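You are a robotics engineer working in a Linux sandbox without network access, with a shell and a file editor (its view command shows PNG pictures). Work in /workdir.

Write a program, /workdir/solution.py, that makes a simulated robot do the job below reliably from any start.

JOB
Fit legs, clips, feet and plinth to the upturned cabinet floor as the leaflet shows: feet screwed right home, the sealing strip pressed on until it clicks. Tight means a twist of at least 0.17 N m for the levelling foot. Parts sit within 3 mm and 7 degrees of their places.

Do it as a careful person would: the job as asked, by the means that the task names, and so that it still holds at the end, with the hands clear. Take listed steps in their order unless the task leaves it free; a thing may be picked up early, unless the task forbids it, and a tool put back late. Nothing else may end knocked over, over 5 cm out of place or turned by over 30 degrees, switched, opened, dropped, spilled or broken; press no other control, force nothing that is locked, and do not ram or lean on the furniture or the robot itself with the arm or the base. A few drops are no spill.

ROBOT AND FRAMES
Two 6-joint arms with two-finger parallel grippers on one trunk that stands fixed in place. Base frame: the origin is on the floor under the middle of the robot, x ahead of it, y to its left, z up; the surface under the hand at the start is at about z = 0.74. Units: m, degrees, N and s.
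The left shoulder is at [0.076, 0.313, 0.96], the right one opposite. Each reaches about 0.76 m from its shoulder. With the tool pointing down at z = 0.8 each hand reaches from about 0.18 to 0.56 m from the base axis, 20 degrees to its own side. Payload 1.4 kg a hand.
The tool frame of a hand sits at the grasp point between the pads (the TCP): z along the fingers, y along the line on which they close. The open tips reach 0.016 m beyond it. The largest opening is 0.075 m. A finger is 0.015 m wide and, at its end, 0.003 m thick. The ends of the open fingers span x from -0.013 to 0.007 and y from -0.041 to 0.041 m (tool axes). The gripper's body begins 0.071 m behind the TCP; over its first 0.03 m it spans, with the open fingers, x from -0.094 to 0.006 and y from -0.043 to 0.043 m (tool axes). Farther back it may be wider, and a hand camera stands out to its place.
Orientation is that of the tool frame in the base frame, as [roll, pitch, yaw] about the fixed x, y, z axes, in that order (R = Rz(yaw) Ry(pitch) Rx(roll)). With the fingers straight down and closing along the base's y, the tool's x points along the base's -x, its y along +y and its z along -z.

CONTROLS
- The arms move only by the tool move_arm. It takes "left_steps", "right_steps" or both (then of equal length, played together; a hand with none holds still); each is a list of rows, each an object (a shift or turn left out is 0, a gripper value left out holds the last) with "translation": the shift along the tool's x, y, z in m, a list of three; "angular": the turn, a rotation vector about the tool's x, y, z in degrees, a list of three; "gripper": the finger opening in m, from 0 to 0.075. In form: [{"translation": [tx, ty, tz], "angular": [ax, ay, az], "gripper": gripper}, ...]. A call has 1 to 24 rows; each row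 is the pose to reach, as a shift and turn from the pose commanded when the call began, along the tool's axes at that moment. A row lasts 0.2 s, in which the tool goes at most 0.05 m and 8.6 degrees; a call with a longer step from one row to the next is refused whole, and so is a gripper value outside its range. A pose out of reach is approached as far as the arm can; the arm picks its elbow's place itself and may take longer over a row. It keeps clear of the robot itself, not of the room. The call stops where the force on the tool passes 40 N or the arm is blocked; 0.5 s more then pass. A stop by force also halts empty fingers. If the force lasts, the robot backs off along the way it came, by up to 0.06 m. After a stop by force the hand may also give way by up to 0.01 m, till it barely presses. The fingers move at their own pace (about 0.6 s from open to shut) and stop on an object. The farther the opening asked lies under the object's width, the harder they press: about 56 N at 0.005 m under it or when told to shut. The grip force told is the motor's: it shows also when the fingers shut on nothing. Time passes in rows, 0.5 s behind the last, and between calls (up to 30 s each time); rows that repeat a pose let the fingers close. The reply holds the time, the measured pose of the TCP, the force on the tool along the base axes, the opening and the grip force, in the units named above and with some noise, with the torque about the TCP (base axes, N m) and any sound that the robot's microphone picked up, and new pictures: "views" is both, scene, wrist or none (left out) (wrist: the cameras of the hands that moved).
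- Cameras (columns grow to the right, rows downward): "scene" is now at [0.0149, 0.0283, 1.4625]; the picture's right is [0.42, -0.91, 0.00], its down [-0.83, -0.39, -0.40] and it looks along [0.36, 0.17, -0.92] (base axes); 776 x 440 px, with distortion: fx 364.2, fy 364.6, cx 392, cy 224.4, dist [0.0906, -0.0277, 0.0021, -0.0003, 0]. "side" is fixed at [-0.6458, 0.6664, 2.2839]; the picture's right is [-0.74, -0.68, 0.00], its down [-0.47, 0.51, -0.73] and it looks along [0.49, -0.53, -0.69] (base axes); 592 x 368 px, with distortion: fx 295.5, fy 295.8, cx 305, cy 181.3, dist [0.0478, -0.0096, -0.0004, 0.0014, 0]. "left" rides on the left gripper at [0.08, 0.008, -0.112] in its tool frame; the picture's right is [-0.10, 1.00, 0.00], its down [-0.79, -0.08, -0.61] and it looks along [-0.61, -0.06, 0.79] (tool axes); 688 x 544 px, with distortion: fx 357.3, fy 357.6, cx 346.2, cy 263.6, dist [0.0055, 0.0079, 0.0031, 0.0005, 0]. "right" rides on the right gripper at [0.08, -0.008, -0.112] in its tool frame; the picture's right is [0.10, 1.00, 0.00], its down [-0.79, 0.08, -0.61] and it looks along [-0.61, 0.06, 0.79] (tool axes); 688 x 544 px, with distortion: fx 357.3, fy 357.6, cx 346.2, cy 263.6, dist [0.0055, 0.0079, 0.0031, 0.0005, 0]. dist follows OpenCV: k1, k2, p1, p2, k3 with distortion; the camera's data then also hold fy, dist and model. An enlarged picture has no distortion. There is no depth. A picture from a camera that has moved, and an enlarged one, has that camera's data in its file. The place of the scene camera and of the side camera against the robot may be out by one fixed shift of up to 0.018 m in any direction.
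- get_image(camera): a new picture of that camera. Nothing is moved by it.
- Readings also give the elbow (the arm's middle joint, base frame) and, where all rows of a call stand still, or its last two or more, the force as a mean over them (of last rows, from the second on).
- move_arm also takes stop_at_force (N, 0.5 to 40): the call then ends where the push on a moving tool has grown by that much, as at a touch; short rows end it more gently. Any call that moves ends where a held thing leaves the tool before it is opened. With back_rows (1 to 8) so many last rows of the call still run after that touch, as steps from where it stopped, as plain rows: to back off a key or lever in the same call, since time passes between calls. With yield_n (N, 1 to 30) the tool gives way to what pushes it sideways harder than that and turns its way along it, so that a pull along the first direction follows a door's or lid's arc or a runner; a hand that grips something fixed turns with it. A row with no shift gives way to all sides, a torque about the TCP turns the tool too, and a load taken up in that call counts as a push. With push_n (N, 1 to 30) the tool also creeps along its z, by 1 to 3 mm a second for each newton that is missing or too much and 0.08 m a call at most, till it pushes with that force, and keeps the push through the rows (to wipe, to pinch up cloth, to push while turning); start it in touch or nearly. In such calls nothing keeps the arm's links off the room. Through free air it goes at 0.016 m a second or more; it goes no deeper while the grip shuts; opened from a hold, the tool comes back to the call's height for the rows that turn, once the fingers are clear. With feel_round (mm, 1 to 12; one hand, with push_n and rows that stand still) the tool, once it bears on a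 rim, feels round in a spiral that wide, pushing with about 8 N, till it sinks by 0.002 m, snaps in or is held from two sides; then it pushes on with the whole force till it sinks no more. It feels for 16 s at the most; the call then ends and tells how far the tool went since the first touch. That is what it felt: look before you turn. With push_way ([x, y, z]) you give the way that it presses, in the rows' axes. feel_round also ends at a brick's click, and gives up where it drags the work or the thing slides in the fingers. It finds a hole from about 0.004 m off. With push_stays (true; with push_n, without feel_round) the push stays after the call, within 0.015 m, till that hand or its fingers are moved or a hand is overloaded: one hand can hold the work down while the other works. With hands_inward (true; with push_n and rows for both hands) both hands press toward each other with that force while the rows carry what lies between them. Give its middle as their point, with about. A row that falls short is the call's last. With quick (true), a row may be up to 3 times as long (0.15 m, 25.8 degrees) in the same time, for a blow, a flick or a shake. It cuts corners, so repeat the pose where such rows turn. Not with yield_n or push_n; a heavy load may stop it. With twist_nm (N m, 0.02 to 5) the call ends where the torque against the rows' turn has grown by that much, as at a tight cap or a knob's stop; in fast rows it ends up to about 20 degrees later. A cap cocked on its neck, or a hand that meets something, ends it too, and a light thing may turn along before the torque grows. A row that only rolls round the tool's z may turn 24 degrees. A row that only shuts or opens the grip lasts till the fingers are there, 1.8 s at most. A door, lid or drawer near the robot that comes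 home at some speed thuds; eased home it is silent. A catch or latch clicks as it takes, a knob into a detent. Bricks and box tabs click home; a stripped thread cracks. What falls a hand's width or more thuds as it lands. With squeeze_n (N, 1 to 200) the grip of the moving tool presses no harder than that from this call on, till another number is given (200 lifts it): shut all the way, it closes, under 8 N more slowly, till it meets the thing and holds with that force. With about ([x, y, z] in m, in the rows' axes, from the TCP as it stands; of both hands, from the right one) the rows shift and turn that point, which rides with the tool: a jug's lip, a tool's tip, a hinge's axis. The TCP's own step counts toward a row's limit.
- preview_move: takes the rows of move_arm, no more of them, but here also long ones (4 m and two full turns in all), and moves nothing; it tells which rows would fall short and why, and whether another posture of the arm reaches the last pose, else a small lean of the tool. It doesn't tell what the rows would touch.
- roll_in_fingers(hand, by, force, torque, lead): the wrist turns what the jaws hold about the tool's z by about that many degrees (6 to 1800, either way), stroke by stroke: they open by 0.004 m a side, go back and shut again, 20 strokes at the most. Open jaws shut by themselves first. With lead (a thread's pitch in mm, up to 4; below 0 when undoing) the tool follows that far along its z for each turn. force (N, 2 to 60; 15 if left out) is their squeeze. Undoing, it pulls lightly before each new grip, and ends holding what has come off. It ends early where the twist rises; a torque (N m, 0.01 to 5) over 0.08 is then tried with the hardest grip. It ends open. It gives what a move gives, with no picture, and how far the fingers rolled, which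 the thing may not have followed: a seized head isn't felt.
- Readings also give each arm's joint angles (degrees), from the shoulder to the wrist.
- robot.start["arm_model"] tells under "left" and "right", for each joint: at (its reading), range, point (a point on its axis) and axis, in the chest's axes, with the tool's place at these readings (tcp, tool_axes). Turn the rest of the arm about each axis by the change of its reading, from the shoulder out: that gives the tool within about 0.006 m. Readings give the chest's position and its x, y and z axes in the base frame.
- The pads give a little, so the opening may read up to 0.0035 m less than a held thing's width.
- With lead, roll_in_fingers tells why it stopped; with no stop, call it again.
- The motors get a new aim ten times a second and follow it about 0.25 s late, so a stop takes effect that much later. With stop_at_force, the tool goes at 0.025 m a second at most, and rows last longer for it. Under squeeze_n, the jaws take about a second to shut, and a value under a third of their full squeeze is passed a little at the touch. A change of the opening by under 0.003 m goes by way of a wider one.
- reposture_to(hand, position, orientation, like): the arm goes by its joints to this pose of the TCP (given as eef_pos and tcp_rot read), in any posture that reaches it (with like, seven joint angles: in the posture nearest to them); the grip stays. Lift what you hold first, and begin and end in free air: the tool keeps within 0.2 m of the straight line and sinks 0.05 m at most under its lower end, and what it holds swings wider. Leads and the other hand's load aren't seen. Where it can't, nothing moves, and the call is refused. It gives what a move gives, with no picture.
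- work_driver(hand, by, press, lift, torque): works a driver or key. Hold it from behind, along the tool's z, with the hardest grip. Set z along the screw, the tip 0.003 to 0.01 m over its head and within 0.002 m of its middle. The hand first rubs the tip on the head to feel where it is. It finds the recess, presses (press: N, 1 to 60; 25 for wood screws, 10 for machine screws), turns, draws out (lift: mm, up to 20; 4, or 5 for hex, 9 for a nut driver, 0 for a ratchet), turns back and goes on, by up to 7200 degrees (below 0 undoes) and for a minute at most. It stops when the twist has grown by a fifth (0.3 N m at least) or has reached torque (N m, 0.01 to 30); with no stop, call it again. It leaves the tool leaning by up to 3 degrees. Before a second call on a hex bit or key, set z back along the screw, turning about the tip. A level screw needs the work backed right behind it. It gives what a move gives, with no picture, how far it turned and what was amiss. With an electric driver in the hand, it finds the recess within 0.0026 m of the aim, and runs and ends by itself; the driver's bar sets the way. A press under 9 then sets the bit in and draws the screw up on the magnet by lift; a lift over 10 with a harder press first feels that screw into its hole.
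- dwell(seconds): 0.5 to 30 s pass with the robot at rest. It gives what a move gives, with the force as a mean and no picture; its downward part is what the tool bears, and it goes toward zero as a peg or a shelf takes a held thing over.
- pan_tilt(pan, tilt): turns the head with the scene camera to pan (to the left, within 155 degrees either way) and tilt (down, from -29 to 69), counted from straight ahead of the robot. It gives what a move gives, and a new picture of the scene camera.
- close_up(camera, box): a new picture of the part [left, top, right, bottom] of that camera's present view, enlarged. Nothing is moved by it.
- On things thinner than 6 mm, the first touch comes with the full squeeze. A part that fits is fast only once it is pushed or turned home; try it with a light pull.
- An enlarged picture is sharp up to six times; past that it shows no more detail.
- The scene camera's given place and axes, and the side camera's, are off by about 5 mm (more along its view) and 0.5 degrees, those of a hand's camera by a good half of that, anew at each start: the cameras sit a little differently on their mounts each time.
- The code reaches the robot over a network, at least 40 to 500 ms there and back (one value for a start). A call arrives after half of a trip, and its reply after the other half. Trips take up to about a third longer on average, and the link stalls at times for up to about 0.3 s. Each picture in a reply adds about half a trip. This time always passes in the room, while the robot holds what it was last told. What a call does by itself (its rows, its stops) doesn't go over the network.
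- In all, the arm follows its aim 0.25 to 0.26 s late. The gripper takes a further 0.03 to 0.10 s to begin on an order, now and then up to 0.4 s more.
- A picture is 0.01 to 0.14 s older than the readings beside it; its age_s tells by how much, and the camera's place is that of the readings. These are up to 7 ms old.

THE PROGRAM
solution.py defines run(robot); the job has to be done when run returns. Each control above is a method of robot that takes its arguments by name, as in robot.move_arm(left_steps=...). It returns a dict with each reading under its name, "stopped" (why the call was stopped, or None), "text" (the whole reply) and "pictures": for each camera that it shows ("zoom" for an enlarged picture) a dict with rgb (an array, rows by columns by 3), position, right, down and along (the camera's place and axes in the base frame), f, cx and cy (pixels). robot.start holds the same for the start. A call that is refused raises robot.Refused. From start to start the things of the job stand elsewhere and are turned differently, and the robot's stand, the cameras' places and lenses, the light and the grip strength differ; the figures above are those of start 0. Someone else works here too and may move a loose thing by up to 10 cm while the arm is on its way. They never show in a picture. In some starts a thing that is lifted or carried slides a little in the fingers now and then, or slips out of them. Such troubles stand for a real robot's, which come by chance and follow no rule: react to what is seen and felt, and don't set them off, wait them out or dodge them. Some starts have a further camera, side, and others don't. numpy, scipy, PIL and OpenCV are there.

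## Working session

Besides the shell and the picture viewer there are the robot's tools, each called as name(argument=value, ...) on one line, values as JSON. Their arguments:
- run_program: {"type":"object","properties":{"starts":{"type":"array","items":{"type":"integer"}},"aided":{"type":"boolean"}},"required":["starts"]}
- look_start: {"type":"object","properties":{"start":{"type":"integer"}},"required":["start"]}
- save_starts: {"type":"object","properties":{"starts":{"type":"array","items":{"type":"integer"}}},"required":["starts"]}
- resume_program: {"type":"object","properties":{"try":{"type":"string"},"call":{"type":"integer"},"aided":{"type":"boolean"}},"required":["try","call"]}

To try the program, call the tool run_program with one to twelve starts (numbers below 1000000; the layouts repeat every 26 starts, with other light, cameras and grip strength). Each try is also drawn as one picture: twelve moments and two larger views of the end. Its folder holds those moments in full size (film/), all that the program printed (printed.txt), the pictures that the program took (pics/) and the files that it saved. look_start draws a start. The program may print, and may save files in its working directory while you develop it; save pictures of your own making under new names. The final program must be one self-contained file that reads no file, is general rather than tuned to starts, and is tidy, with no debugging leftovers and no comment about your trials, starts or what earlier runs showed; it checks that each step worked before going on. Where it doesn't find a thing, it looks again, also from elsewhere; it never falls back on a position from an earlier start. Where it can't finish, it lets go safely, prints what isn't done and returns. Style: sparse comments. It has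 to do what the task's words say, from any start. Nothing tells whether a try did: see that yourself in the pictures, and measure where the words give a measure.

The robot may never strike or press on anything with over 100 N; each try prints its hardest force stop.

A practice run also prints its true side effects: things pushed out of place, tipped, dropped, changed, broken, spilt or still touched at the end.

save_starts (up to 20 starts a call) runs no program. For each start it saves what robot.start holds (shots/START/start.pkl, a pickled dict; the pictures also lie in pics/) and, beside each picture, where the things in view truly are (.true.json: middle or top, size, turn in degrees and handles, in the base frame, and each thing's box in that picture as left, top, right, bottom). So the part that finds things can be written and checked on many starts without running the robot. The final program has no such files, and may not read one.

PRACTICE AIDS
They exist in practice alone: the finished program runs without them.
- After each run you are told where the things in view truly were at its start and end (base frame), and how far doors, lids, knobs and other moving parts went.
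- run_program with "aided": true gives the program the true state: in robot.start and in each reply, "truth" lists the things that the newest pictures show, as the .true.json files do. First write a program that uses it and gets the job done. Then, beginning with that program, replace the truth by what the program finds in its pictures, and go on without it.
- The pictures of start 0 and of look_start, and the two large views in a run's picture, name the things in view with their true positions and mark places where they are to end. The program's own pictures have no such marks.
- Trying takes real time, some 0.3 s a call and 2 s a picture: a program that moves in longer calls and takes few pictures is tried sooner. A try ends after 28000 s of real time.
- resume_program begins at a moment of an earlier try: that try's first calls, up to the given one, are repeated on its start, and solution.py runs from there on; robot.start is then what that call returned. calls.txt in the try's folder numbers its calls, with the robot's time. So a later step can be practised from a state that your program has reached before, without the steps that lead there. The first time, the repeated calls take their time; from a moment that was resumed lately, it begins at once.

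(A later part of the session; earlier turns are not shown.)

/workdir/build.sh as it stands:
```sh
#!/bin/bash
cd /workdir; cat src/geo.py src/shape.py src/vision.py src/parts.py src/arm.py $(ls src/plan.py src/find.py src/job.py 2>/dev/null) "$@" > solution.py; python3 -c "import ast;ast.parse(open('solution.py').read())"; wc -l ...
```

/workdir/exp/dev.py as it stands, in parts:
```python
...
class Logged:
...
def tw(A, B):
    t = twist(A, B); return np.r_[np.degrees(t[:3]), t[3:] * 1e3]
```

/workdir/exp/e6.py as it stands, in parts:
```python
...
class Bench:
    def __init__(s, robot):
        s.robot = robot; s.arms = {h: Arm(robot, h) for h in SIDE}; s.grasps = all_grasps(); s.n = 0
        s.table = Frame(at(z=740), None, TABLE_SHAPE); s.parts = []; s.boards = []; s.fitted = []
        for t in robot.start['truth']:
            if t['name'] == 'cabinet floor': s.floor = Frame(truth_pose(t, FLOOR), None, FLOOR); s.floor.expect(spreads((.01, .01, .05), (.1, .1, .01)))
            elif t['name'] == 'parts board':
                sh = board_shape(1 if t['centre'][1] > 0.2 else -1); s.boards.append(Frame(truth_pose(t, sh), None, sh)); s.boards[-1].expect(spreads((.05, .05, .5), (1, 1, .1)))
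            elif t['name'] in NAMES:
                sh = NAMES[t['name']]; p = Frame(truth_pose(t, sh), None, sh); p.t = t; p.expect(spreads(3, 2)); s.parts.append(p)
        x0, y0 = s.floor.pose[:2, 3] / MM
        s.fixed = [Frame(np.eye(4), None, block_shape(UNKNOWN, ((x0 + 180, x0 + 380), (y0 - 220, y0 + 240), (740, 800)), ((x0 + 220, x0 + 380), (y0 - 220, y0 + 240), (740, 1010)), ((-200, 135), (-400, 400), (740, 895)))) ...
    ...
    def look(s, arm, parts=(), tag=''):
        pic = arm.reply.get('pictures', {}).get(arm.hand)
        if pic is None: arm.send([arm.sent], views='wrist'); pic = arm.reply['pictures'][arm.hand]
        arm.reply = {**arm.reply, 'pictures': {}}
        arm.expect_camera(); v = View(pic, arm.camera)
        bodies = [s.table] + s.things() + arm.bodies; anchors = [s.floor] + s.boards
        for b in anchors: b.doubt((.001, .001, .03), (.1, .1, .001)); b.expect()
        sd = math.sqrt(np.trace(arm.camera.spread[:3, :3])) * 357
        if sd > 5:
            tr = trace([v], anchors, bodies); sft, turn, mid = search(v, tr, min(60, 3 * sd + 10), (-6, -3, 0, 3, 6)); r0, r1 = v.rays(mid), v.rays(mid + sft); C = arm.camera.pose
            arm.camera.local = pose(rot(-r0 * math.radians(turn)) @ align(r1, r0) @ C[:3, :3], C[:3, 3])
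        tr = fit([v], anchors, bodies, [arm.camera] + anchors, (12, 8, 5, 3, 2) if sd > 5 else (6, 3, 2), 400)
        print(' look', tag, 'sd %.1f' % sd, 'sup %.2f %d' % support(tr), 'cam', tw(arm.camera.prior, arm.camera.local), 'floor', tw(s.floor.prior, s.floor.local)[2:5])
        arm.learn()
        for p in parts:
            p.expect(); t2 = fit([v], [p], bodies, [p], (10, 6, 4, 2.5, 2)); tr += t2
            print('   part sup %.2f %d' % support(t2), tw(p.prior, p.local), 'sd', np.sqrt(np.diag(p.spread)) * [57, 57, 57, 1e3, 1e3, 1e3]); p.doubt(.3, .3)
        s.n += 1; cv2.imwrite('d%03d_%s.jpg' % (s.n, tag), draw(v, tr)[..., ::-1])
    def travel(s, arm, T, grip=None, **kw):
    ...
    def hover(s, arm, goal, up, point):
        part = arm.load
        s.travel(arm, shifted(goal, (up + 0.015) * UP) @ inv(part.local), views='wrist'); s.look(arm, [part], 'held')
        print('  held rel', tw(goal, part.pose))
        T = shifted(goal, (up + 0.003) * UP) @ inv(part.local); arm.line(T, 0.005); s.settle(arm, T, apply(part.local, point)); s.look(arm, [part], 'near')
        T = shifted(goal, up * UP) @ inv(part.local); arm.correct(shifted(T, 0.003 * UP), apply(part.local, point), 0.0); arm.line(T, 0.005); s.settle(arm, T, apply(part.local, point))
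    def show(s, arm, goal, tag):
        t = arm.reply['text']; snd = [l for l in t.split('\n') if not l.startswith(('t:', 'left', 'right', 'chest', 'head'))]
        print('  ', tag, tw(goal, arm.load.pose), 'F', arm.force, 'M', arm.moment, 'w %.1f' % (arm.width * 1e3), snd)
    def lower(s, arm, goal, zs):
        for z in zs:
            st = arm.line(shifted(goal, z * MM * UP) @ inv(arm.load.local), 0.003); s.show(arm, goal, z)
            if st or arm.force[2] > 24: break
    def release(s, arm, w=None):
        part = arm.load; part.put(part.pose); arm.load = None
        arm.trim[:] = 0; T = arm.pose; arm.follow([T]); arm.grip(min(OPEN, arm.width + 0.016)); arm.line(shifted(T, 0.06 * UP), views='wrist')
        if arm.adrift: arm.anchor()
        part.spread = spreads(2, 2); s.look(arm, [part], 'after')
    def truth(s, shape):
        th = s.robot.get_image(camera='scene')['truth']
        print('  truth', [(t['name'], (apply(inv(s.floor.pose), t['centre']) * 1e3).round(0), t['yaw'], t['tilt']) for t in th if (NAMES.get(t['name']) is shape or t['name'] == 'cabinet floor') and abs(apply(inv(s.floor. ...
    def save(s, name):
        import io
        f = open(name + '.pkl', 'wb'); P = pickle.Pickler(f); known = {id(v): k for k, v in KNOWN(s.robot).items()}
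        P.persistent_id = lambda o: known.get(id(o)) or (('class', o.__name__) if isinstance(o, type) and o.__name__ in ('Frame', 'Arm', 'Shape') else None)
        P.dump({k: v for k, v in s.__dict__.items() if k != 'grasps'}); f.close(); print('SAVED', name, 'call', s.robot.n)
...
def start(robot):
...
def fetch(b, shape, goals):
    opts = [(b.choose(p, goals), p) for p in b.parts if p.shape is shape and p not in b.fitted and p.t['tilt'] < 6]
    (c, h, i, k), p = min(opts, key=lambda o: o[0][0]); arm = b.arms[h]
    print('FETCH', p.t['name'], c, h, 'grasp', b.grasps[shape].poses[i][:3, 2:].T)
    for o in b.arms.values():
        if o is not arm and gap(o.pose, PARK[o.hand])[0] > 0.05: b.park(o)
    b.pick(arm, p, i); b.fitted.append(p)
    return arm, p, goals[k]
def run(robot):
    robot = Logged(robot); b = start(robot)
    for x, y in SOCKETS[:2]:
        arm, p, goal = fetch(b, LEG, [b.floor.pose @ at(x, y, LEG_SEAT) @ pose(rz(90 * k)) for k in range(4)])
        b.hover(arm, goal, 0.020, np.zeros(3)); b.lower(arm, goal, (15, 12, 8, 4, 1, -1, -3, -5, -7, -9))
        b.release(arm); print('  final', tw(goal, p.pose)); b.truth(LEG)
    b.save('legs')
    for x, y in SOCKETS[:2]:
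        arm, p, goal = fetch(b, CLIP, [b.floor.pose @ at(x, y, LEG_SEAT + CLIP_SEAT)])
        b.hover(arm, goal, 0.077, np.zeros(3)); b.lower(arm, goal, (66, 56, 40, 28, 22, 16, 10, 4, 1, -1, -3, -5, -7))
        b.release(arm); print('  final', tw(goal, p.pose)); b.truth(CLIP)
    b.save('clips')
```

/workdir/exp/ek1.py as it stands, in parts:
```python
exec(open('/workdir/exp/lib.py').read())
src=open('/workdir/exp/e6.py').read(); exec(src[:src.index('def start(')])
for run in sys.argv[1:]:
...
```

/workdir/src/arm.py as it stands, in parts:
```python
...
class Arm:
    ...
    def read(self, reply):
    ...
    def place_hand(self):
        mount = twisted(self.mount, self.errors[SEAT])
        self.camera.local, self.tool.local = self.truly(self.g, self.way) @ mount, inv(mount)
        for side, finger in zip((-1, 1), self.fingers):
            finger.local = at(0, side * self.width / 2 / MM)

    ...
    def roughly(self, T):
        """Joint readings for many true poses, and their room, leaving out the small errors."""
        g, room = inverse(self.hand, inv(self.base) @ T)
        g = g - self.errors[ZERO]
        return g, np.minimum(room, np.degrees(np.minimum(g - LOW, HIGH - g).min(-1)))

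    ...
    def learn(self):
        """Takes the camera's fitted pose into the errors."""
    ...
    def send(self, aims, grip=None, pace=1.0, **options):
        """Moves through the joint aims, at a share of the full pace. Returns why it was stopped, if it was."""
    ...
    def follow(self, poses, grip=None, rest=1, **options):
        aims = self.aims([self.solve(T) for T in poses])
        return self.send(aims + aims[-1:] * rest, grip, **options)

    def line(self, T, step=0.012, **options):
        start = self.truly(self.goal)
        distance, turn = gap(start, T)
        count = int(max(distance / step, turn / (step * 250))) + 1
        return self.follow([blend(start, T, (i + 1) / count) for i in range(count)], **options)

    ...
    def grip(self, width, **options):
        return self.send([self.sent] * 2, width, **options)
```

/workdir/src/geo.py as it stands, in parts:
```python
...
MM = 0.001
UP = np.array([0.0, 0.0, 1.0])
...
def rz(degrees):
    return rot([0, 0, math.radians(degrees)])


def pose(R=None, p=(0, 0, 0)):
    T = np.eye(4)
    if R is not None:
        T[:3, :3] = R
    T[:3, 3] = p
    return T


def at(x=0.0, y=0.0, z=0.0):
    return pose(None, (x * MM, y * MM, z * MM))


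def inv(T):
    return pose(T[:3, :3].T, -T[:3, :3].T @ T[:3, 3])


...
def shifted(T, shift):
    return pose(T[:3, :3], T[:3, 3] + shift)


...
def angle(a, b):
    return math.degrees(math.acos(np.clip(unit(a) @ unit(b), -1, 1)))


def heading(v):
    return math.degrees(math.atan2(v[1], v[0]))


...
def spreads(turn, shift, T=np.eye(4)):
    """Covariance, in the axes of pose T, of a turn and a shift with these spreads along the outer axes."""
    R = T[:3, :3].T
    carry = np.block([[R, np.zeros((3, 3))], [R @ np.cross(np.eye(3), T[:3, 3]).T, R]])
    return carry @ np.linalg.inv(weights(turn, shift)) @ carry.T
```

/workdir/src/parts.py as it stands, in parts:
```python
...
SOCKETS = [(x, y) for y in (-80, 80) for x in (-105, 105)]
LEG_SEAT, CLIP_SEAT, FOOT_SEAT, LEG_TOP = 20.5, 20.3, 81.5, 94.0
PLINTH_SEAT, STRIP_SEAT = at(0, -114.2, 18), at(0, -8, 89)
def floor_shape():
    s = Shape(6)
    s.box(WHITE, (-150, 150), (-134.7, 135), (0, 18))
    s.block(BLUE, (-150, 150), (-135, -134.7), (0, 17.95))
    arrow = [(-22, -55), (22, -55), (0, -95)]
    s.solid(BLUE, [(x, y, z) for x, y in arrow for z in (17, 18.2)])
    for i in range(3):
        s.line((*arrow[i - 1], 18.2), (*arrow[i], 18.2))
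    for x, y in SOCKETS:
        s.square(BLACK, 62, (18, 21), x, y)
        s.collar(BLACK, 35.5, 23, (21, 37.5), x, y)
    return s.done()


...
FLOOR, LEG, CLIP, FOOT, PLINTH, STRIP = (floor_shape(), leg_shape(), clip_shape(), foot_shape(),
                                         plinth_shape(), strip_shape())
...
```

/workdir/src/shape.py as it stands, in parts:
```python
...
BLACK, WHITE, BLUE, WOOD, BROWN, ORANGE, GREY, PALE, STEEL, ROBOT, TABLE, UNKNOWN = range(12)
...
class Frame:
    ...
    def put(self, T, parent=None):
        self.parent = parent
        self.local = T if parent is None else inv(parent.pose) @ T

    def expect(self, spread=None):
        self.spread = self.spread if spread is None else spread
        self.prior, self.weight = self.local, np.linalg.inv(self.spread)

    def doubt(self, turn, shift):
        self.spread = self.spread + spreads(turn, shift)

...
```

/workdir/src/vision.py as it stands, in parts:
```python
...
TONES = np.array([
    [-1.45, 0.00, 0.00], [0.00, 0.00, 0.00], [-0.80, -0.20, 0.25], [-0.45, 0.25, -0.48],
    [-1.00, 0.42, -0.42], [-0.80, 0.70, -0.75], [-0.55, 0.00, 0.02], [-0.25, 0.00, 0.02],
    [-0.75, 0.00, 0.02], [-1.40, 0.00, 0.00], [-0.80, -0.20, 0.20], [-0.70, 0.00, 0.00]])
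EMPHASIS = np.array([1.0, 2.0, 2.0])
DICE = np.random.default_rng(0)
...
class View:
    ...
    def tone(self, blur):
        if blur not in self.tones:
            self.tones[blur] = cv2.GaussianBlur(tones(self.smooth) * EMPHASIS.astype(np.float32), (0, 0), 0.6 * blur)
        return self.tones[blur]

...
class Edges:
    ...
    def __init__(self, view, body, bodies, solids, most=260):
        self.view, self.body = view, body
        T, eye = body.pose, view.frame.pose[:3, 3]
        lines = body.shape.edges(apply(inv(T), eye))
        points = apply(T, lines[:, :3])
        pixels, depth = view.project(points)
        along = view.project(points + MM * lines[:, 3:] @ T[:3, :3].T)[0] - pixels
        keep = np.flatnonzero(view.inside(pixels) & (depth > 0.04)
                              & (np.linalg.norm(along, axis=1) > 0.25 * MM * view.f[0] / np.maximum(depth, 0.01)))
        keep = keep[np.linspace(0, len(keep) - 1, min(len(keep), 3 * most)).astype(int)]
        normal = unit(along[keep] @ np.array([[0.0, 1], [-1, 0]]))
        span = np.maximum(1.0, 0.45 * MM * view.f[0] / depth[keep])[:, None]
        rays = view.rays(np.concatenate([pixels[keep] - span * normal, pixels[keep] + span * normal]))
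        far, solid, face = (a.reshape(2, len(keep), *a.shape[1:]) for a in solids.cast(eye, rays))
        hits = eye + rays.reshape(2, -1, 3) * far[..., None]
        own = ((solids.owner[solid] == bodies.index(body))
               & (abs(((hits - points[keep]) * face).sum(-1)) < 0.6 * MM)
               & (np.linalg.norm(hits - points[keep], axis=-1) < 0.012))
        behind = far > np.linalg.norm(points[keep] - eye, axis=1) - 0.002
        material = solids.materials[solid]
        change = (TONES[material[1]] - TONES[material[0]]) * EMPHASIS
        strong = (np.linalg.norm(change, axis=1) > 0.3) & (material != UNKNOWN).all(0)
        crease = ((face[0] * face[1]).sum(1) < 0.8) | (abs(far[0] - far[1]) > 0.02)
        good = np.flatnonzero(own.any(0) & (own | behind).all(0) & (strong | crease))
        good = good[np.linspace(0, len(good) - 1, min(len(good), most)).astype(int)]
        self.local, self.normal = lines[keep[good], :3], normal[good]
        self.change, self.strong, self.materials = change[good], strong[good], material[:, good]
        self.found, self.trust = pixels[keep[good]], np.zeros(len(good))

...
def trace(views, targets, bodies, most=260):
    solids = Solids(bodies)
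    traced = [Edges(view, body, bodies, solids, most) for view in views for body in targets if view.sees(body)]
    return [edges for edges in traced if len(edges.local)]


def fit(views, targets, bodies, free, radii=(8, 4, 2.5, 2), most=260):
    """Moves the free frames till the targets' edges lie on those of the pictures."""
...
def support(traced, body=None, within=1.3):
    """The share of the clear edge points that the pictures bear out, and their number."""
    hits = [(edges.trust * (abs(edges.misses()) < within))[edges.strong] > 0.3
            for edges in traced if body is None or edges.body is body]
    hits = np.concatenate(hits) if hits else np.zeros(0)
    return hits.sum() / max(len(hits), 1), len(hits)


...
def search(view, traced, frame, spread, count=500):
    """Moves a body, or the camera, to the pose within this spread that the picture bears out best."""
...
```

```bash
cd /workdir && python3 - <<'E'
s=open('src/vision.py').read()
s=s.replace('''        change = (TONES[material[1]] - TONES[material[0]]) * EMPHASIS
''','''        tone = TONES[material] + SHADE * (np.maximum(face[..., 2:], 0) - 1)
        change = (tone[1] - tone[0]) * EMPHASIS
''')
s=s.replace("strong = (np.linalg.norm(change, axis=1) > 0.3) & (material != UNKNOWN).all(0)","strong = (np.linalg.norm(change, axis=1) > 0.35) & (material != UNKNOWN).all(0) & (material[0] != material[1])")
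s=s.replace("EMPHASIS = np.array([1.0, 2.0, 2.0])","EMPHASIS, SHADE = np.array([1.0, 2.0, 2.0]), np.array([0.6, 0, 0])")
open('src/vision.py','w').write(s)
s=open('src/parts.py').read()
s=s.replace("LEG_SEAT, CLIP_SEAT, FOOT_SEAT, LEG_TOP = 20.5,","LEG_SEAT, CLIP_SEAT, FOOT_SEAT, LEG_TOP = 21.0,").replace("(21, 37.5), x, y)","(21, 38), x, y)")
open('src/parts.py','w').write(s)
s=open('exp/e6.py').read()
a=s.index("        sd = math.sqrt(np.trace"); b=s.index("        s.n += 1; cv2")
s=s[:a]+'''        cam = arm.camera; S = cam.spread; S2 = 3 * S + spreads(0.5, 2)
        search(v, trace([v], anchors, bodies), cam, S2)
        tr = fit([v], anchors, bodies, [cam] + anchors, (5, 3, 2), 400)
        print(' look', tag, 'sup %.2f %d' % support(tr), 'cam', tw(cam.prior, cam.local), 'floor', tw(s.floor.prior, s.floor.local)[2:5])
        if support(tr)[0] > 0.6: arm.learn()
        else: arm.place_hand()
        for p in parts:
            p.expect(); search(v, trace([v], [p], bodies), p, p.spread * 2 + spreads(1, 2)); t2 = fit([v], [p], bodies, [p], (5, 3, 2)); tr += t2
            print('   part sup %.2f %d' % support(t2), tw(p.prior, p.local), 'sd', np.sqrt(np.diag(p.spread)) * [57, 57, 57, 1e3, 1e3, 1e3]); p.doubt(.3, .3)
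'''+s[b:]
s=s.replace("p.expect(spreads(3, 2))","p.expect(spreads((2, 2, 3), (2, 2, 0.3)))")
s=s[:s.index('def run(robot)')]
open('exp/e6.py','w').write(s)
E
cat > exp/e7.py <<'E'
def turned(T, centre, deg, dz=0):
    return pose(rz(deg), centre + dz * UP) @ pose(None, -centre) @ T
def run(robot):
    robot = Logged(robot); b = start(robot)
    for x, y in SOCKETS[:2]:
        arm, p, goal = fetch(b, LEG, [b.floor.pose @ at(x, y, LEG_SEAT) @ pose(rz(90 * k)) for k in range(4)])
        b.hover(arm, goal, 0.020, np.zeros(3)); b.lower(arm, goal, (12, 1, -3, -7))
        b.release(arm); print('  final', tw(goal, p.pose)); p.put(goal); b.truth(LEG)
    for x, y in SOCKETS[:2]:
        arm, p, goal = fetch(b, CLIP, [b.floor.pose @ at(x, y, LEG_SEAT + CLIP_SEAT)])
        b.hover(arm, goal, 0.077, np.zeros(3)); b.lower(arm, goal, (66, 40, 28, 22, 16, 10, 4, 1, -1, -3, -5, -7))
        b.release(arm); print('  final', tw(goal, p.pose)); p.put(goal); b.truth(CLIP)
    b.save('clips')
    for x, y in SOCKETS[:1]:
        arm, p, goal = fetch(b, FOOT, [b.floor.pose @ at(x, y, LEG_SEAT + FOOT_SEAT) @ pose(rz(15 * k)) for k in range(24)])
        b.hover(arm, goal, 0.016, np.zeros(3)); b.save('foot')
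        for z in range(14, -6, -1):
            b.lower(arm, goal, [z])
            if arm.force[2] > 6: break
        c = goal[:3, 3]; T0 = shifted(goal, z * MM * UP) @ inv(p.local); print('tilt', angle(T0[:3, 2], -UP), np.degrees(arm.g))
        a = 0
        for stroke in range(14):
            while arm.roughly(turned(T0, c, a - 20))[1] > 5 and a > -100:
                a -= 20; st = arm.line(turned(T0, c, a), 0.02); b.show(arm, turned(goal, c, a), 'a %d' % a)
                if st or abs(arm.moment[2]) > 0.6: break
                T0 = shifted(T0, np.clip(arm.force[2] - 6, -4, 4) / 4000 * UP)
            if st or abs(arm.moment[2]) > 0.6: break
            arm.grip(0.064); arm.send([arm.sent], views='wrist'); b.truth(FOOT)
            while arm.roughly(turned(T0, c, a + 20))[1] > 5 and a < 80: a += 20
            arm.follow([turned(T0, c, k, 0.002) for k in np.linspace(heading((arm.pose @ inv(T0))[:3, 0]), a, 30)]); arm.grip(0.0); arm.line(turned(T0, c, a))
        b.release(arm); b.truth(FOOT)
E
./build.sh exp/dev.py exp/e6.py exp/e7.py
```

```text
1240 solution.py
```

run_program(starts=[6,7], aided=true)

```text
start 6: the program ran to its end; ended at 400 s after 233 calls; force stops 0; side effects: none; picture: runs/011_start6/film.png
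truly, at the start (base frame, m): cabinet floor middle [0.446, 0.241, 0.759], turned -89.0 degrees; cabinet leg middle [0.602, 0.477, 0.787], turned 179.0 degrees; plinth clip middle [0.304, 0.522, 0.762], turned -48.0 degrees; cabinet leg middle [0.503, -0.033, 0.8], turned -107.0 degrees; plinth clip middle [0.289, -0.085, 0.762], turned -174.0 degrees; cabinet leg middle [0.396, 0.447, 0.799], turned 44.0 degrees; cabinet leg middle [0.442, -0.005, 0.801], turned -87.0 degrees; plinth middle [0.47, 0.746, 0.754], turned 173.0 degrees; levelling foot middle [0.518, 0.582, 0.767], turned 120.0 degrees; levelling foot middle [0.405, -0.071, 0.767], turned -2.0 degrees; levelling foot middle [0.398, 0.536, 0.767], turned -128.0 degrees; levelling foot middle [0.377, 0.021, 0.767], turned 21.0 degrees; sealing strip middle [0.413, -0.209, 0.759], turned -175.0 degrees; parts board middle [0.427, -0.091, 0.755], turned -87.0 degrees; parts board middle [0.426, 0.542, 0.756], turned -91.0 degrees
truly, at the end (base frame, m): cabinet floor middle [0.424, 0.229, 0.759], turned -100.0 degrees; cabinet leg middle [0.602, 0.477, 0.787], turned 179.0 degrees; plinth clip middle [0.358, 0.347, 0.792], turned -102.0 degrees; cabinet leg middle [0.504, -0.035, 0.8], turned -107.0 degrees; plinth clip middle [0.322, 0.14, 0.792], turned -100.0 degrees; cabinet leg middle [0.364, 0.346, 0.808], turned -12.0 degrees; cabinet leg middle [0.327, 0.139, 0.808], turned -100.0 degrees; plinth middle [0.47, 0.746, 0.754], turned 173.0 degrees; levelling foot middle [0.518, 0.582, 0.767], turned 120.0 degrees; levelling foot middle [0.405, -0.071, 0.767], turned -2.0 degrees; levelling foot middle [0.364, 0.346, 0.856], turned -162.0 degrees; levelling foot middle [0.377, 0.021, 0.767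], turned 21.0 degrees; sealing strip middle [0.413, -0.209, 0.759], turned -175.0 degrees; parts board middle [0.426, 0.542, 0.756], turned -91.0 degrees; parts board middle [0.427, -0.091, 0.755], turned -87.0 degrees; leaflet middle [0.723, 0.141, 0.873], turned -90.0 degrees
.1 ] w 48.8 []
   a -20 [ 0.02  0.09  0.58 -0.45  0.92 -0.48] F [-1.6 -0.7  4.9] M [-0.05  0.1   0.05] w 48.8 []
   a -40 [ 0.02  0.16  0.52 -0.56  0.26 -0.67] F [-1.5  0.1  6.5] M [-0.12  0.11  0.09] w 48.8 []
   a -60 [ 0.29  0.11  0.6  -0.7  -0.01 -0.89] F [-0.9  0.3  4.7] M [-0.04  0.06  0.07] w 48.8 []
   a -80 [ 0.25  0.11  0.49 -1.36  0.19 -1.28] F [-0.6 -1.1  5.5] M [0.   0.09 0.02] w 48.8 []
   a -100 [ 0.26  0.25  0.51 -0.26  0.37 -1.  ] F [-0.7  0.2  3. ] M [-0.02  0.07  0.04] w 48.8 []
  truth [('cabinet floor', array([-0.,  1., 19.]), -89.0, 0), ('levelling foot', array([-104.,  -79.,  118.]), 115.0, 0)]
   a 60 [ 0.37 -0.04  0.36  0.53  0.68 -1.58] F [-0.4 -0.6  6.7] M [-0.12  0.05  0.03] w 48.6 []
   a 40 [ 0.11 -0.    0.35 -0.17  0.48 -1.73] F [ 0.6 -0.5  5.2] M [-0.1   0.05  0.08] w 48.6 []
   a 20 [ 0.34 -0.06  0.48  0.08  0.13 -1.92] F [-0.4  0.5  4.9] M [-0.1   0.15  0.07] w 48.6 []
   a 0 [ 0.28  0.06  0.51  0.16  0.38 -1.78] F [ 0.5 -0.3  3.5] M [-0.08  0.13  0.06] w 48.6 []
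   a -20 [ 0.18  0.    0.43 -0.32  0.05 -2.15] F [-1.6 -0.8  5.7] M [-0.1   0.08  0.07] w 48.6 []
   a -40 [ 0.25  0.14  0.76 -0.37  0.38 -2.34] F [-0.9  0.1 10. ] M [-0.15  0.15  0.03] w 48.6 []
   a -60 [ 0.08  0.12  0.45 -1.    0.89 -2.4 ] F [-2.2  0.2  2.8] M [-0.05  0.07  0.08] w 48.6 []
   a -80 [ 0.25  0.11  0.69 -0.2  -0.31 -2.77] F [-1.  -0.9  5.7] M [0.04 0.1  0.04] w 48.6 []
   a -100 [ 0.4   0.06  0.55 -0.5   0.16 -2.75] F [-1.3 -0.7  2.2] M [0.01 0.06 0.06] w 48.6 []
  truth [('cabinet floor', array([-0.,  1., 19.]), -89.0, 0), ('levelling foot', array([-104.,  -79.,  116.]), -64.0, 0)]
   a 60 [ 0.13 -0.03  0.32  0.12  0.91 -3.3 ] F [-0.1 -0.8  4.9] M [-0.11  0.07  0.06] w 48.6 []
   a 40 [ 0.3   0.06  0.22 -0.55  0.64 -3.12] F [1.4 0.6 5.7] M [-0.08  0.15  0.05] w 48.6 []
   a 20 [ 0.28  0.2   0.44  0.19  0.78 -3.43] F [1.  0.9 4.9] M [-0.11  0.11  0.1 ] w 48.6 []
   a 0 [ 0.43  0.27  1.81 -0.12  0.9  -3.75] F [0.2 1.3 6.6] M [-0.07  0.16  0.34] w 48.6 []
   a -20 [ 0.49 -0.02  3.37 -1.21  0.95 -4.  ] F [-1.2 -1.4  4. ] M [0.1  0.07 0.55] w 47.7 []
   a -40 [ 0.75  0.24  6.75 -1.76  0.27 -4.06] F [ 0.6 -1.7  3.9] M [ 0.05 -0.01  1.23] w 47.5 []
 look after sup 0.18 245 cam [ 0.08  0.15 -0.    0.15 -0.1  -0.79] floor [0.   0.   0.03]
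   part sup 0.97 62 [-0.51  0.03  0.    1.33 -0.92  1.48] sd [0.73 0.63 1.99 0.36 0.33 0.47]
  truth [('cabinet floor', array([ 11., -22.,  19.]), -100.0, 0), ('levelling foot', array([-107.,  -80.,  116.]), -162.0, 0)]

start 7: the program crashed; ended at 182 s after 83 calls; force stops 0; side effects: none; picture: runs/011_start7/film.png
truly, at the start (base frame, m): cabinet floor middle [0.346, 0.151, 0.759], turned -88.0 degrees; cabinet leg middle [0.433, 0.431, 0.768], turned 12.0 degrees; plinth clip middle [0.211, 0.364, 0.762], turned 131.0 degrees; cabinet leg middle [0.447, -0.127, 0.799], turned 162.0 degrees; plinth clip middle [0.28, -0.195, 0.762], turned -40.0 degrees; cabinet leg middle [0.283, 0.347, 0.799], turned 97.0 degrees; cabinet leg middle [0.308, -0.064, 0.799], turned 1.0 degrees; plinth middle [0.325, 0.552, 0.802], turned 180.0 degrees; levelling foot middle [0.563, 0.422, 0.755], turned 133.0 degrees; levelling foot middle [0.521, -0.121, 0.755], turned -76.0 degrees; levelling foot middle [0.316, 0.457, 0.767], turned -94.0 degrees; levelling foot middle [0.389, -0.311, 0.761], turned 75.0 degrees; sealing strip middle [0.343, -0.255, 0.759], turned 2.0 degrees; parts board middle [0.325, 0.47, 0.756], turned -90.0 degrees; parts board middle [0.34, -0.17, 0.755], turned -88.0 degrees
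truly, at the end (base frame, m): cabinet floor middle [0.346, 0.151, 0.759], turned -88.0 degrees; cabinet leg middle [0.433, 0.431, 0.768], turned 12.0 degrees; plinth clip middle [0.211, 0.364, 0.762], turned 131.0 degrees; cabinet leg middle [0.448, -0.128, 0.799], turned 162.0 degrees; plinth clip middle [0.256, 0.252, 0.792], turned -88.0 degrees; cabinet leg middle [0.262, 0.252, 0.808], turned 92.0 degrees; cabinet leg middle [0.271, 0.043, 0.808], turned 3.0 degrees; plinth middle [0.325, 0.552, 0.802], turned 180.0 degrees; levelling foot middle [0.563, 0.422, 0.755], turned 133.0 degrees; levelling foot middle [0.522, -0.121, 0.755], turned -75.0 degrees; levelling foot middle [0.316, 0.457, 0.767], turned -94.0 degrees; levelling foot middle [0.389, -0.311, 0.761], turned 75.0 degrees; sealing strip middle [0.343, -0.256, 0.759], turned 2.0 degrees; parts board middle [0.325, 0.47, 0.756], turned -90.0 degrees; parts board middle [0.341, -0.171, 0.755], turned -88.0 degrees; leaflet middle [0.629, 0.16, 0.873], turned -90.0 degrees
  0.45] sd [0.37 0.39 0.22 0.11 0.1  0.32]
  held rel [ 0.11 -0.96 -0.08 -0.21  1.5  90.95]
   settle [-0.43 -0.8   1.54]
   settle [-0.37  0.16  1.25]
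   settle [-0.58  0.15  0.87]
 look near sup 0.92 171 cam [ 0.07  0.02  0.06 -0.17 -0.46  0.36] floor [0.02 0.04 0.08]
   part sup 0.74 114 [ 0.17  0.23  0.04 -0.01  0.11 -0.16] sd [0.32 0.33 0.2  0.1  0.1  0.27]
   settle [ 0.22 -0.35 -0.77]
   66 [ 0.51  0.04 -0.15 -0.04 -0.7  67.8 ] F [-0.6 -0.5  0.8] M [0.04 0.   0.02] w 39.2 []
   40 [ 0.52  0.04 -0.25  0.42  0.03 42.05] F [ 0.6  0.2 -0.3] M [ 0.01 -0.01  0.02] w 39.2 []
   28 [ 0.52 -0.05 -0.2   0.58  0.14 30.61] F [-0.3  0.4  0.5] M [ 0.02  0.01 -0.01] w 39.2 []
   22 [ 0.53 -0.05 -0.3   0.76 -0.14 25.35] F [-0.3 -0.5  0.4] M [0.03 0.02 0.02] w 39.2 []
   16 [ 0.43 -0.06 -0.3   0.87 -0.24 19.21] F [-0.2 -0.2  1.5] M [0.03 0.03 0.01] w 39.2 []
   10 [ 0.53 -0.06 -0.33  0.15 -0.19 12.34] F [0.2 0.3 0.3] M [0.05 0.02 0.01] w 39.2 []
   4 [ 0.43 -0.07 -0.33  0.27 -0.19  5.3 ] F [-0.7  0.3  0. ] M [0.   0.02 0.01] w 39.2 []
   1 [ 0.43 -0.07 -0.33  0.28 -0.08  2.52] F [0.  0.4 0.5] M [ 0.    0.03 -0.01] w 39.2 []
   -1 [ 0.53 -0.06 -0.43  0.75  0.03  1.2 ] F [0.4 0.6 1. ] M [0.02 0.02 0.  ] w 39.2 []
   -3 [ 0.44 -0.06 -0.43  0.93 -0.29  0.23] F [0.3 0.7 1.6] M [-0.03  0.04  0.04] w 39.2 []
   -5 [ 0.04 -0.08 -0.42  0.63 -1.13 -0.19] F [2.8 0.9 6.1] M [-0.01  0.01  0.01] w 39.2 []
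   -7 [-0.06 -0.08 -0.42  0.43 -1.44 -0.57] F [ 5.1  0.6 10. ] M [ 0.01 -0.15  0.04] w 39.2 []
 look after sup 0.97 169 cam [ 0.05  0.    0.09 -0.09 -0.54 -0.01] floor [ 0.02 -0.01  0.1 ]
   part sup 0.80 88 [-0.08  0.2   0.08  0.45  0.87  0.44] sd [1.56 1.74 0.32 0.56 0.5  0.69]
  final [-0.14  0.11 -0.35  0.88 -0.57 -0.13]
  truth [('cabinet floor', array([-0.,  0., 19.]), -88.0, 0), ('plinth clip', array([-104.,  -86.,   52.]), -88.0, 0)]
Traceback (most recent call last):
  File "solution.py", line 1219, in run
    arm, p, goal = fetch(b, CLIP, [b.floor.pose @ at(x, y, LEG_SEAT + CLIP_SEAT)])
                   ~~~~~^^^^^^^^^^^^^^^^^^^^^^^^^^^^^^^^^^^^^^^^^^^^^^^^^^^^^^^^^^
  File "solution.py", line 1204, in fetch
    (c, h, i, k), p = min(opts, key=lambda o: o[0][0]); arm = b.arms[h]
    ^^^^^^^^^^^^
ValueError: not enough values to unpack (expected 4, got 1)
```

```bash
cd /workdir && ls && wc -l src/* exp/* tools/* && cat build.sh && cat src/geo.py src/shape.py
```

```text
build.sh
exp
out
pics
runs
shots
solution.py
src
start0
tools
   257 src/arm.py
   114 src/geo.py
   110 src/parts.py
   173 src/plan.py
   171 src/shape.py
   234 src/vision.py
   134 exp/base0.py
    10 exp/cal1.py
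    38 exp/cal2.py
    39 exp/dev.py
    17 exp/e1.py
    24 exp/e2.py
    47 exp/e3.py
    32 exp/e4.py
    24 exp/e5.py
   111 exp/e6.py
    31 exp/e7.py
    24 exp/ek1.py
    48 exp/fing.py
    65 exp/kin0.py
    24 exp/lib.py
    41 exp/sh1.py
   103 exp/shapes0.py
    51 exp/util0.py
     9 tools/dj.py
    10 tools/lay.py
    11 tools/lay2.py
    30 tools/rect.py
    14 tools/sheet.py
  1996 total
#!/bin/bash
cd /workdir; cat src/geo.py src/shape.py src/vision.py src/parts.py src/arm.py $(ls src/plan.py src/find.py src/job.py 2>/dev/null) "$@" > solution.py; python3 -c "import ast;ast.parse(open('solution.py').read())"; wc -l solution.py
import itertools
import math

import cv2
import numpy as np
from scipy.spatial import ConvexHull
from scipy.spatial.transform import Rotation

cv2.setNumThreads(1)

MM = 0.001
UP = np.array([0.0, 0.0, 1.0])


# ---------------------------------------------------------------- geometry

def unit(v):
    v = np.asarray(v, float)
    return v / (np.linalg.norm(v, axis=-1, keepdims=True) + 1e-12)


def rot(vector):
    return cv2.Rodrigues(np.array(vector, float))[0]


def rot_vector(R):
    return Rotation.from_matrix(R).as_rotvec()


def rx(degrees):
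    return rot([math.radians(degrees), 0, 0])


def ry(degrees):
    return rot([0, math.radians(degrees), 0])


def rz(degrees):
    return rot([0, 0, math.radians(degrees)])


def pose(R=None, p=(0, 0, 0)):
    T = np.eye(4)
    if R is not None:
        T[:3, :3] = R
    T[:3, 3] = p
    return T


def at(x=0.0, y=0.0, z=0.0):
    return pose(None, (x * MM, y * MM, z * MM))


def inv(T):
    return pose(T[:3, :3].T, -T[:3, :3].T @ T[:3, 3])


def apply(T, points):
    return np.asarray(points) @ T[:3, :3].T + T[:3, 3]


def carried(poses, points):
    return points @ np.swapaxes(poses[..., :3, :3], -1, -2) + poses[..., None, :3, 3]


def shifted(T, shift):
    return pose(T[:3, :3], T[:3, 3] + shift)


def twist(A, B):
    """Turn and shift from pose A to pose B, in A's axes."""
    D = inv(A) @ B
    return np.concatenate([rot_vector(D[:3, :3]), D[:3, 3]])


def twisted(T, step):
    return T @ pose(rot(step[:3]), step[3:])


def gap(A, B):
    """Distance (m) and angle (degrees) between two poses."""
    step = twist(A, B)
    return float(np.linalg.norm(step[3:])), math.degrees(np.linalg.norm(step[:3]))


def blend(A, B, share):
    return twisted(A, share * twist(A, B))


def angle(a, b):
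    return math.degrees(math.acos(np.clip(unit(a) @ unit(b), -1, 1)))


def heading(v):
    return math.degrees(math.atan2(v[1], v[0]))


def align(a, b):
    """The least turn that takes direction a to direction b."""
    return rot(unit(np.cross(a, b)) * math.radians(angle(a, b)))


def weights(turn, shift):
    """Information matrix for spreads in degrees and mm, one or three of each."""
    spread = np.concatenate([np.radians(np.broadcast_to(turn, 3)), np.broadcast_to(shift, 3) * MM])
    return np.diag(spread ** -2.0)



def spreads(turn, shift, T=np.eye(4)):
    """Covariance, in the axes of pose T, of a turn and a shift with these spreads along the outer axes."""
    R = T[:3, :3].T
    carry = np.block([[R, np.zeros((3, 3))], [R @ np.cross(np.eye(3), T[:3, 3]).T, R]])
    return carry @ np.linalg.inv(weights(turn, shift)) @ carry.T

# ---------------------------------------------------------------- shapes

FACES = 18
BLACK, WHITE, BLUE, WOOD, BROWN, ORANGE, GREY, PALE, STEEL, ROBOT, TABLE, UNKNOWN = range(12)


class Shape:
    """Convex solids, given in mm, and the edges by which they are found in pictures."""

    def __init__(self, spacing=4.0):
        self.spacing = spacing
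        self.solids, self.lines, self.barrels = [], [], []

    def solid(self, material, corners):
        self.solids.append((material, np.asarray(corners, float) * MM))

    def line(self, a, b):
        a, b = np.asarray(a, float), np.asarray(b, float)
        count = int(np.clip(np.linalg.norm(b - a) / self.spacing + 0.37, 1, 30))
        for share in (np.arange(count) + 0.75) / (count + 0.5):
            self.lines.append(np.concatenate([(a + share * (b - a)) * MM, unit(b - a)]))

    def outline(self, x, y, z):
        corners = np.array(list(itertools.product(x, y, z)), float)
        for i, j in itertools.combinations(range(8), 2):
            if i ^ j in (1, 2, 4):
                self.line(corners[i], corners[j])

    def block(self, material, x, y, z):
        self.solid(material, list(itertools.product(x, y, z)))

    def box(self, material, x, y, z):
        self.block(material, x, y, z)
        self.outline(x, y, z)

    def square(self, material, side, z, cx=0.0, cy=0.0):
        self.box(material, (cx - side / 2, cx + side / 2), (cy - side / 2, cy + side / 2), z)

    def chamfer(self, material, sides, z):
        rings = [[(x * side / 2, y * side / 2, h) for x, y in ((-1, -1), (1, -1), (1, 1), (-1, 1))]
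                 for side, h in zip(sides, z)]
        self.solid(material, rings[0] + rings[1])
        for i in range(4):
            self.line(rings[1][i - 1], rings[1][i])

    def collar(self, material, outer, inner, z, cx=0.0, cy=0.0):
        a, b = outer / 2, inner / 2
        for s in (-1, 1):
            self.block(material, (cx + s * b, cx + s * a), (cy - a, cy + a), z)
            self.block(material, (cx - b, cx + b), (cy + s * b, cy + s * a), z)
        for h in (a, b):
            self.outline((cx - h, cx + h), (cy - h, cy + h), z)

    def circle(self, diameter, z):
        count = int(diameter * math.pi / self.spacing + 0.37)
        for t in np.arange(count) * 2 * math.pi / count:
            c, s = math.cos(t), math.sin(t)
            self.lines.append(np.array([c * diameter / 2 * MM, s * diameter / 2 * MM, z * MM, -s, c, 0]))

    def cylinder(self, material, diameter, z):
        r = diameter / 2 * 1.01
        self.solid(material, [(r * math.cos(t), r * math.sin(t), h)
                              for t in np.arange(16) * math.pi / 8 for h in z])
        for h in z:
            self.circle(diameter, h)
        count = max(1, int((z[1] - z[0]) / self.spacing * 1.5))
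        for share in (np.arange(count) + 0.5) / count:
            self.barrels += [(side * diameter / 2 * MM, (z[0] + share * (z[1] - z[0])) * MM) for side in (-1, 1)]

    def done(self):
        self.planes = np.zeros((len(self.solids), FACES, 4))
        self.planes[:, :, 3] = -1.0
        for planes, (_, corners) in zip(self.planes, self.solids):
            faces = ConvexHull(corners).equations
            faces = faces[np.unique(faces.round(5) + 0.0, axis=0, return_index=True)[1]]
            planes[:len(faces)] = faces
        self.materials = np.array([material for material, _ in self.solids])
        self.centres = np.array([(c.min(0) + c.max(0)) / 2 for _, c in self.solids])
        self.radii = np.array([np.linalg.norm(np.ptp(c, axis=0)) / 2 for _, c in self.solids])
        self.corners = np.concatenate([c for _, c in self.solids])
        self.middle = (self.corners.min(0) + self.corners.max(0)) / 2
        self.radius = np.linalg.norm(self.corners - self.middle, axis=1).max()
        self.lines = np.array(self.lines).reshape(-1, 6)
        self.barrels = np.array(self.barrels).reshape(-1, 2)
        return self

    def edges(self, eye):
        """Points and directions of the edges, with the contours seen from the eye."""
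        if not len(self.barrels):
            return self.lines
        r, z = self.barrels.T
        t = math.atan2(eye[1], eye[0]) + np.sign(r) * np.arccos(np.minimum(abs(r) / (math.hypot(*eye[:2]) + 1e-9), 1))
        contour = np.stack([abs(r) * np.cos(t), abs(r) * np.sin(t), z, 0 * z, 0 * z, 0 * z + 1], 1)
        return np.concatenate([self.lines, contour])


class Frame:
    """A pose that rides on its parent; a fit pulls it toward its prior by its weight."""

    def __init__(self, local, parent=None, shape=None, name=''):
        self.local, self.parent, self.shape, self.name = local, parent, shape, name
        self.spread = spreads(10, 20)
        self.expect()

    @property
    def pose(self):
        return self.local if self.parent is None else self.parent.pose @ self.local

    @property
    def middle(self):
        return apply(self.pose, self.shape.middle)

    def put(self, T, parent=None):
        self.parent = parent
        self.local = T if parent is None else inv(parent.pose) @ T

    def expect(self, spread=None):
        self.spread = self.spread if spread is None else spread
        self.prior, self.weight = self.local, np.linalg.inv(self.spread)

    def doubt(self, turn, shift):
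        self.spread = self.spread + spreads(turn, shift)

    def rides(self, other):
        return self is other or (self.parent is not None and self.parent.rides(other))


class Solids:
    """The solids of some bodies as they stand now, for rays and distances."""

    def __init__(self, bodies):
        planes, centres = [], []
        for body in bodies:
            T = body.pose
            planes.append(body.shape.planes @ inv(T))
            centres.append(apply(T, body.shape.centres))
        self.planes, self.centres = np.concatenate(planes), np.concatenate(centres)
        self.radii = np.concatenate([b.shape.radii for b in bodies])
        self.materials = np.concatenate([b.shape.materials for b in bodies] + [[UNKNOWN]])
        self.owner = np.concatenate([[i] * len(b.shape.radii) for i, b in enumerate(bodies)] + [[-1]])

    def cast(self, eye, rays):
        """Distance, solid and face normal where each unit ray first hits."""
        toward = self.centres - eye
        reach = np.sqrt(np.maximum((toward ** 2).sum(1) - self.radii ** 2, 0))
        ray, solid = np.nonzero(rays @ toward.T >= np.where(reach > 0, reach, -9))
        height = (self.planes[:, :, :3] @ eye + self.planes[:, :, 3])[solid]
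        slope = (self.planes[solid, :, :3] @ rays[ray][:, :, None])[:, :, 0] + 1e-12
        t = -height / slope
        enter = np.where(slope < 0, t, -np.inf)
        face, first = enter.argmax(1), enter.max(1)
        hit = np.flatnonzero((first < np.where(slope > 0, t, np.inf).min(1)) & (first > 0))
        hit = hit[np.argsort(-first[hit])]
        depth, which, normal = np.full(len(rays), 9.0), np.full(len(rays), -1), np.zeros((len(rays), 3))
        depth[ray[hit]], which[ray[hit]] = first[hit], solid[hit]
        normal[ray[hit]] = self.planes[solid[hit], face[hit], :3]
        return depth, which, normal

    def distance(self, points, limit):
        """A lower bound of each point's distance from the solids, capped at limit."""
        out = np.full(len(points), limit)
        low, high = points.min(0), points.max(0)
        near = np.linalg.norm(np.clip(self.centres, low, high) - self.centres, axis=1) < self.radii + limit
        for planes, centre, radius in zip(self.planes[near], self.centres[near], self.radii[near]):
            some = np.flatnonzero(((points - centre) ** 2).sum(1) < (radius + limit) ** 2)
            if len(some):
                planes = planes[planes[:, :3].any(1)]
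                out[some] = np.minimum(out[some], (planes[:, :3] @ points[some].T + planes[:, 3:]).max(0))
        return out
```

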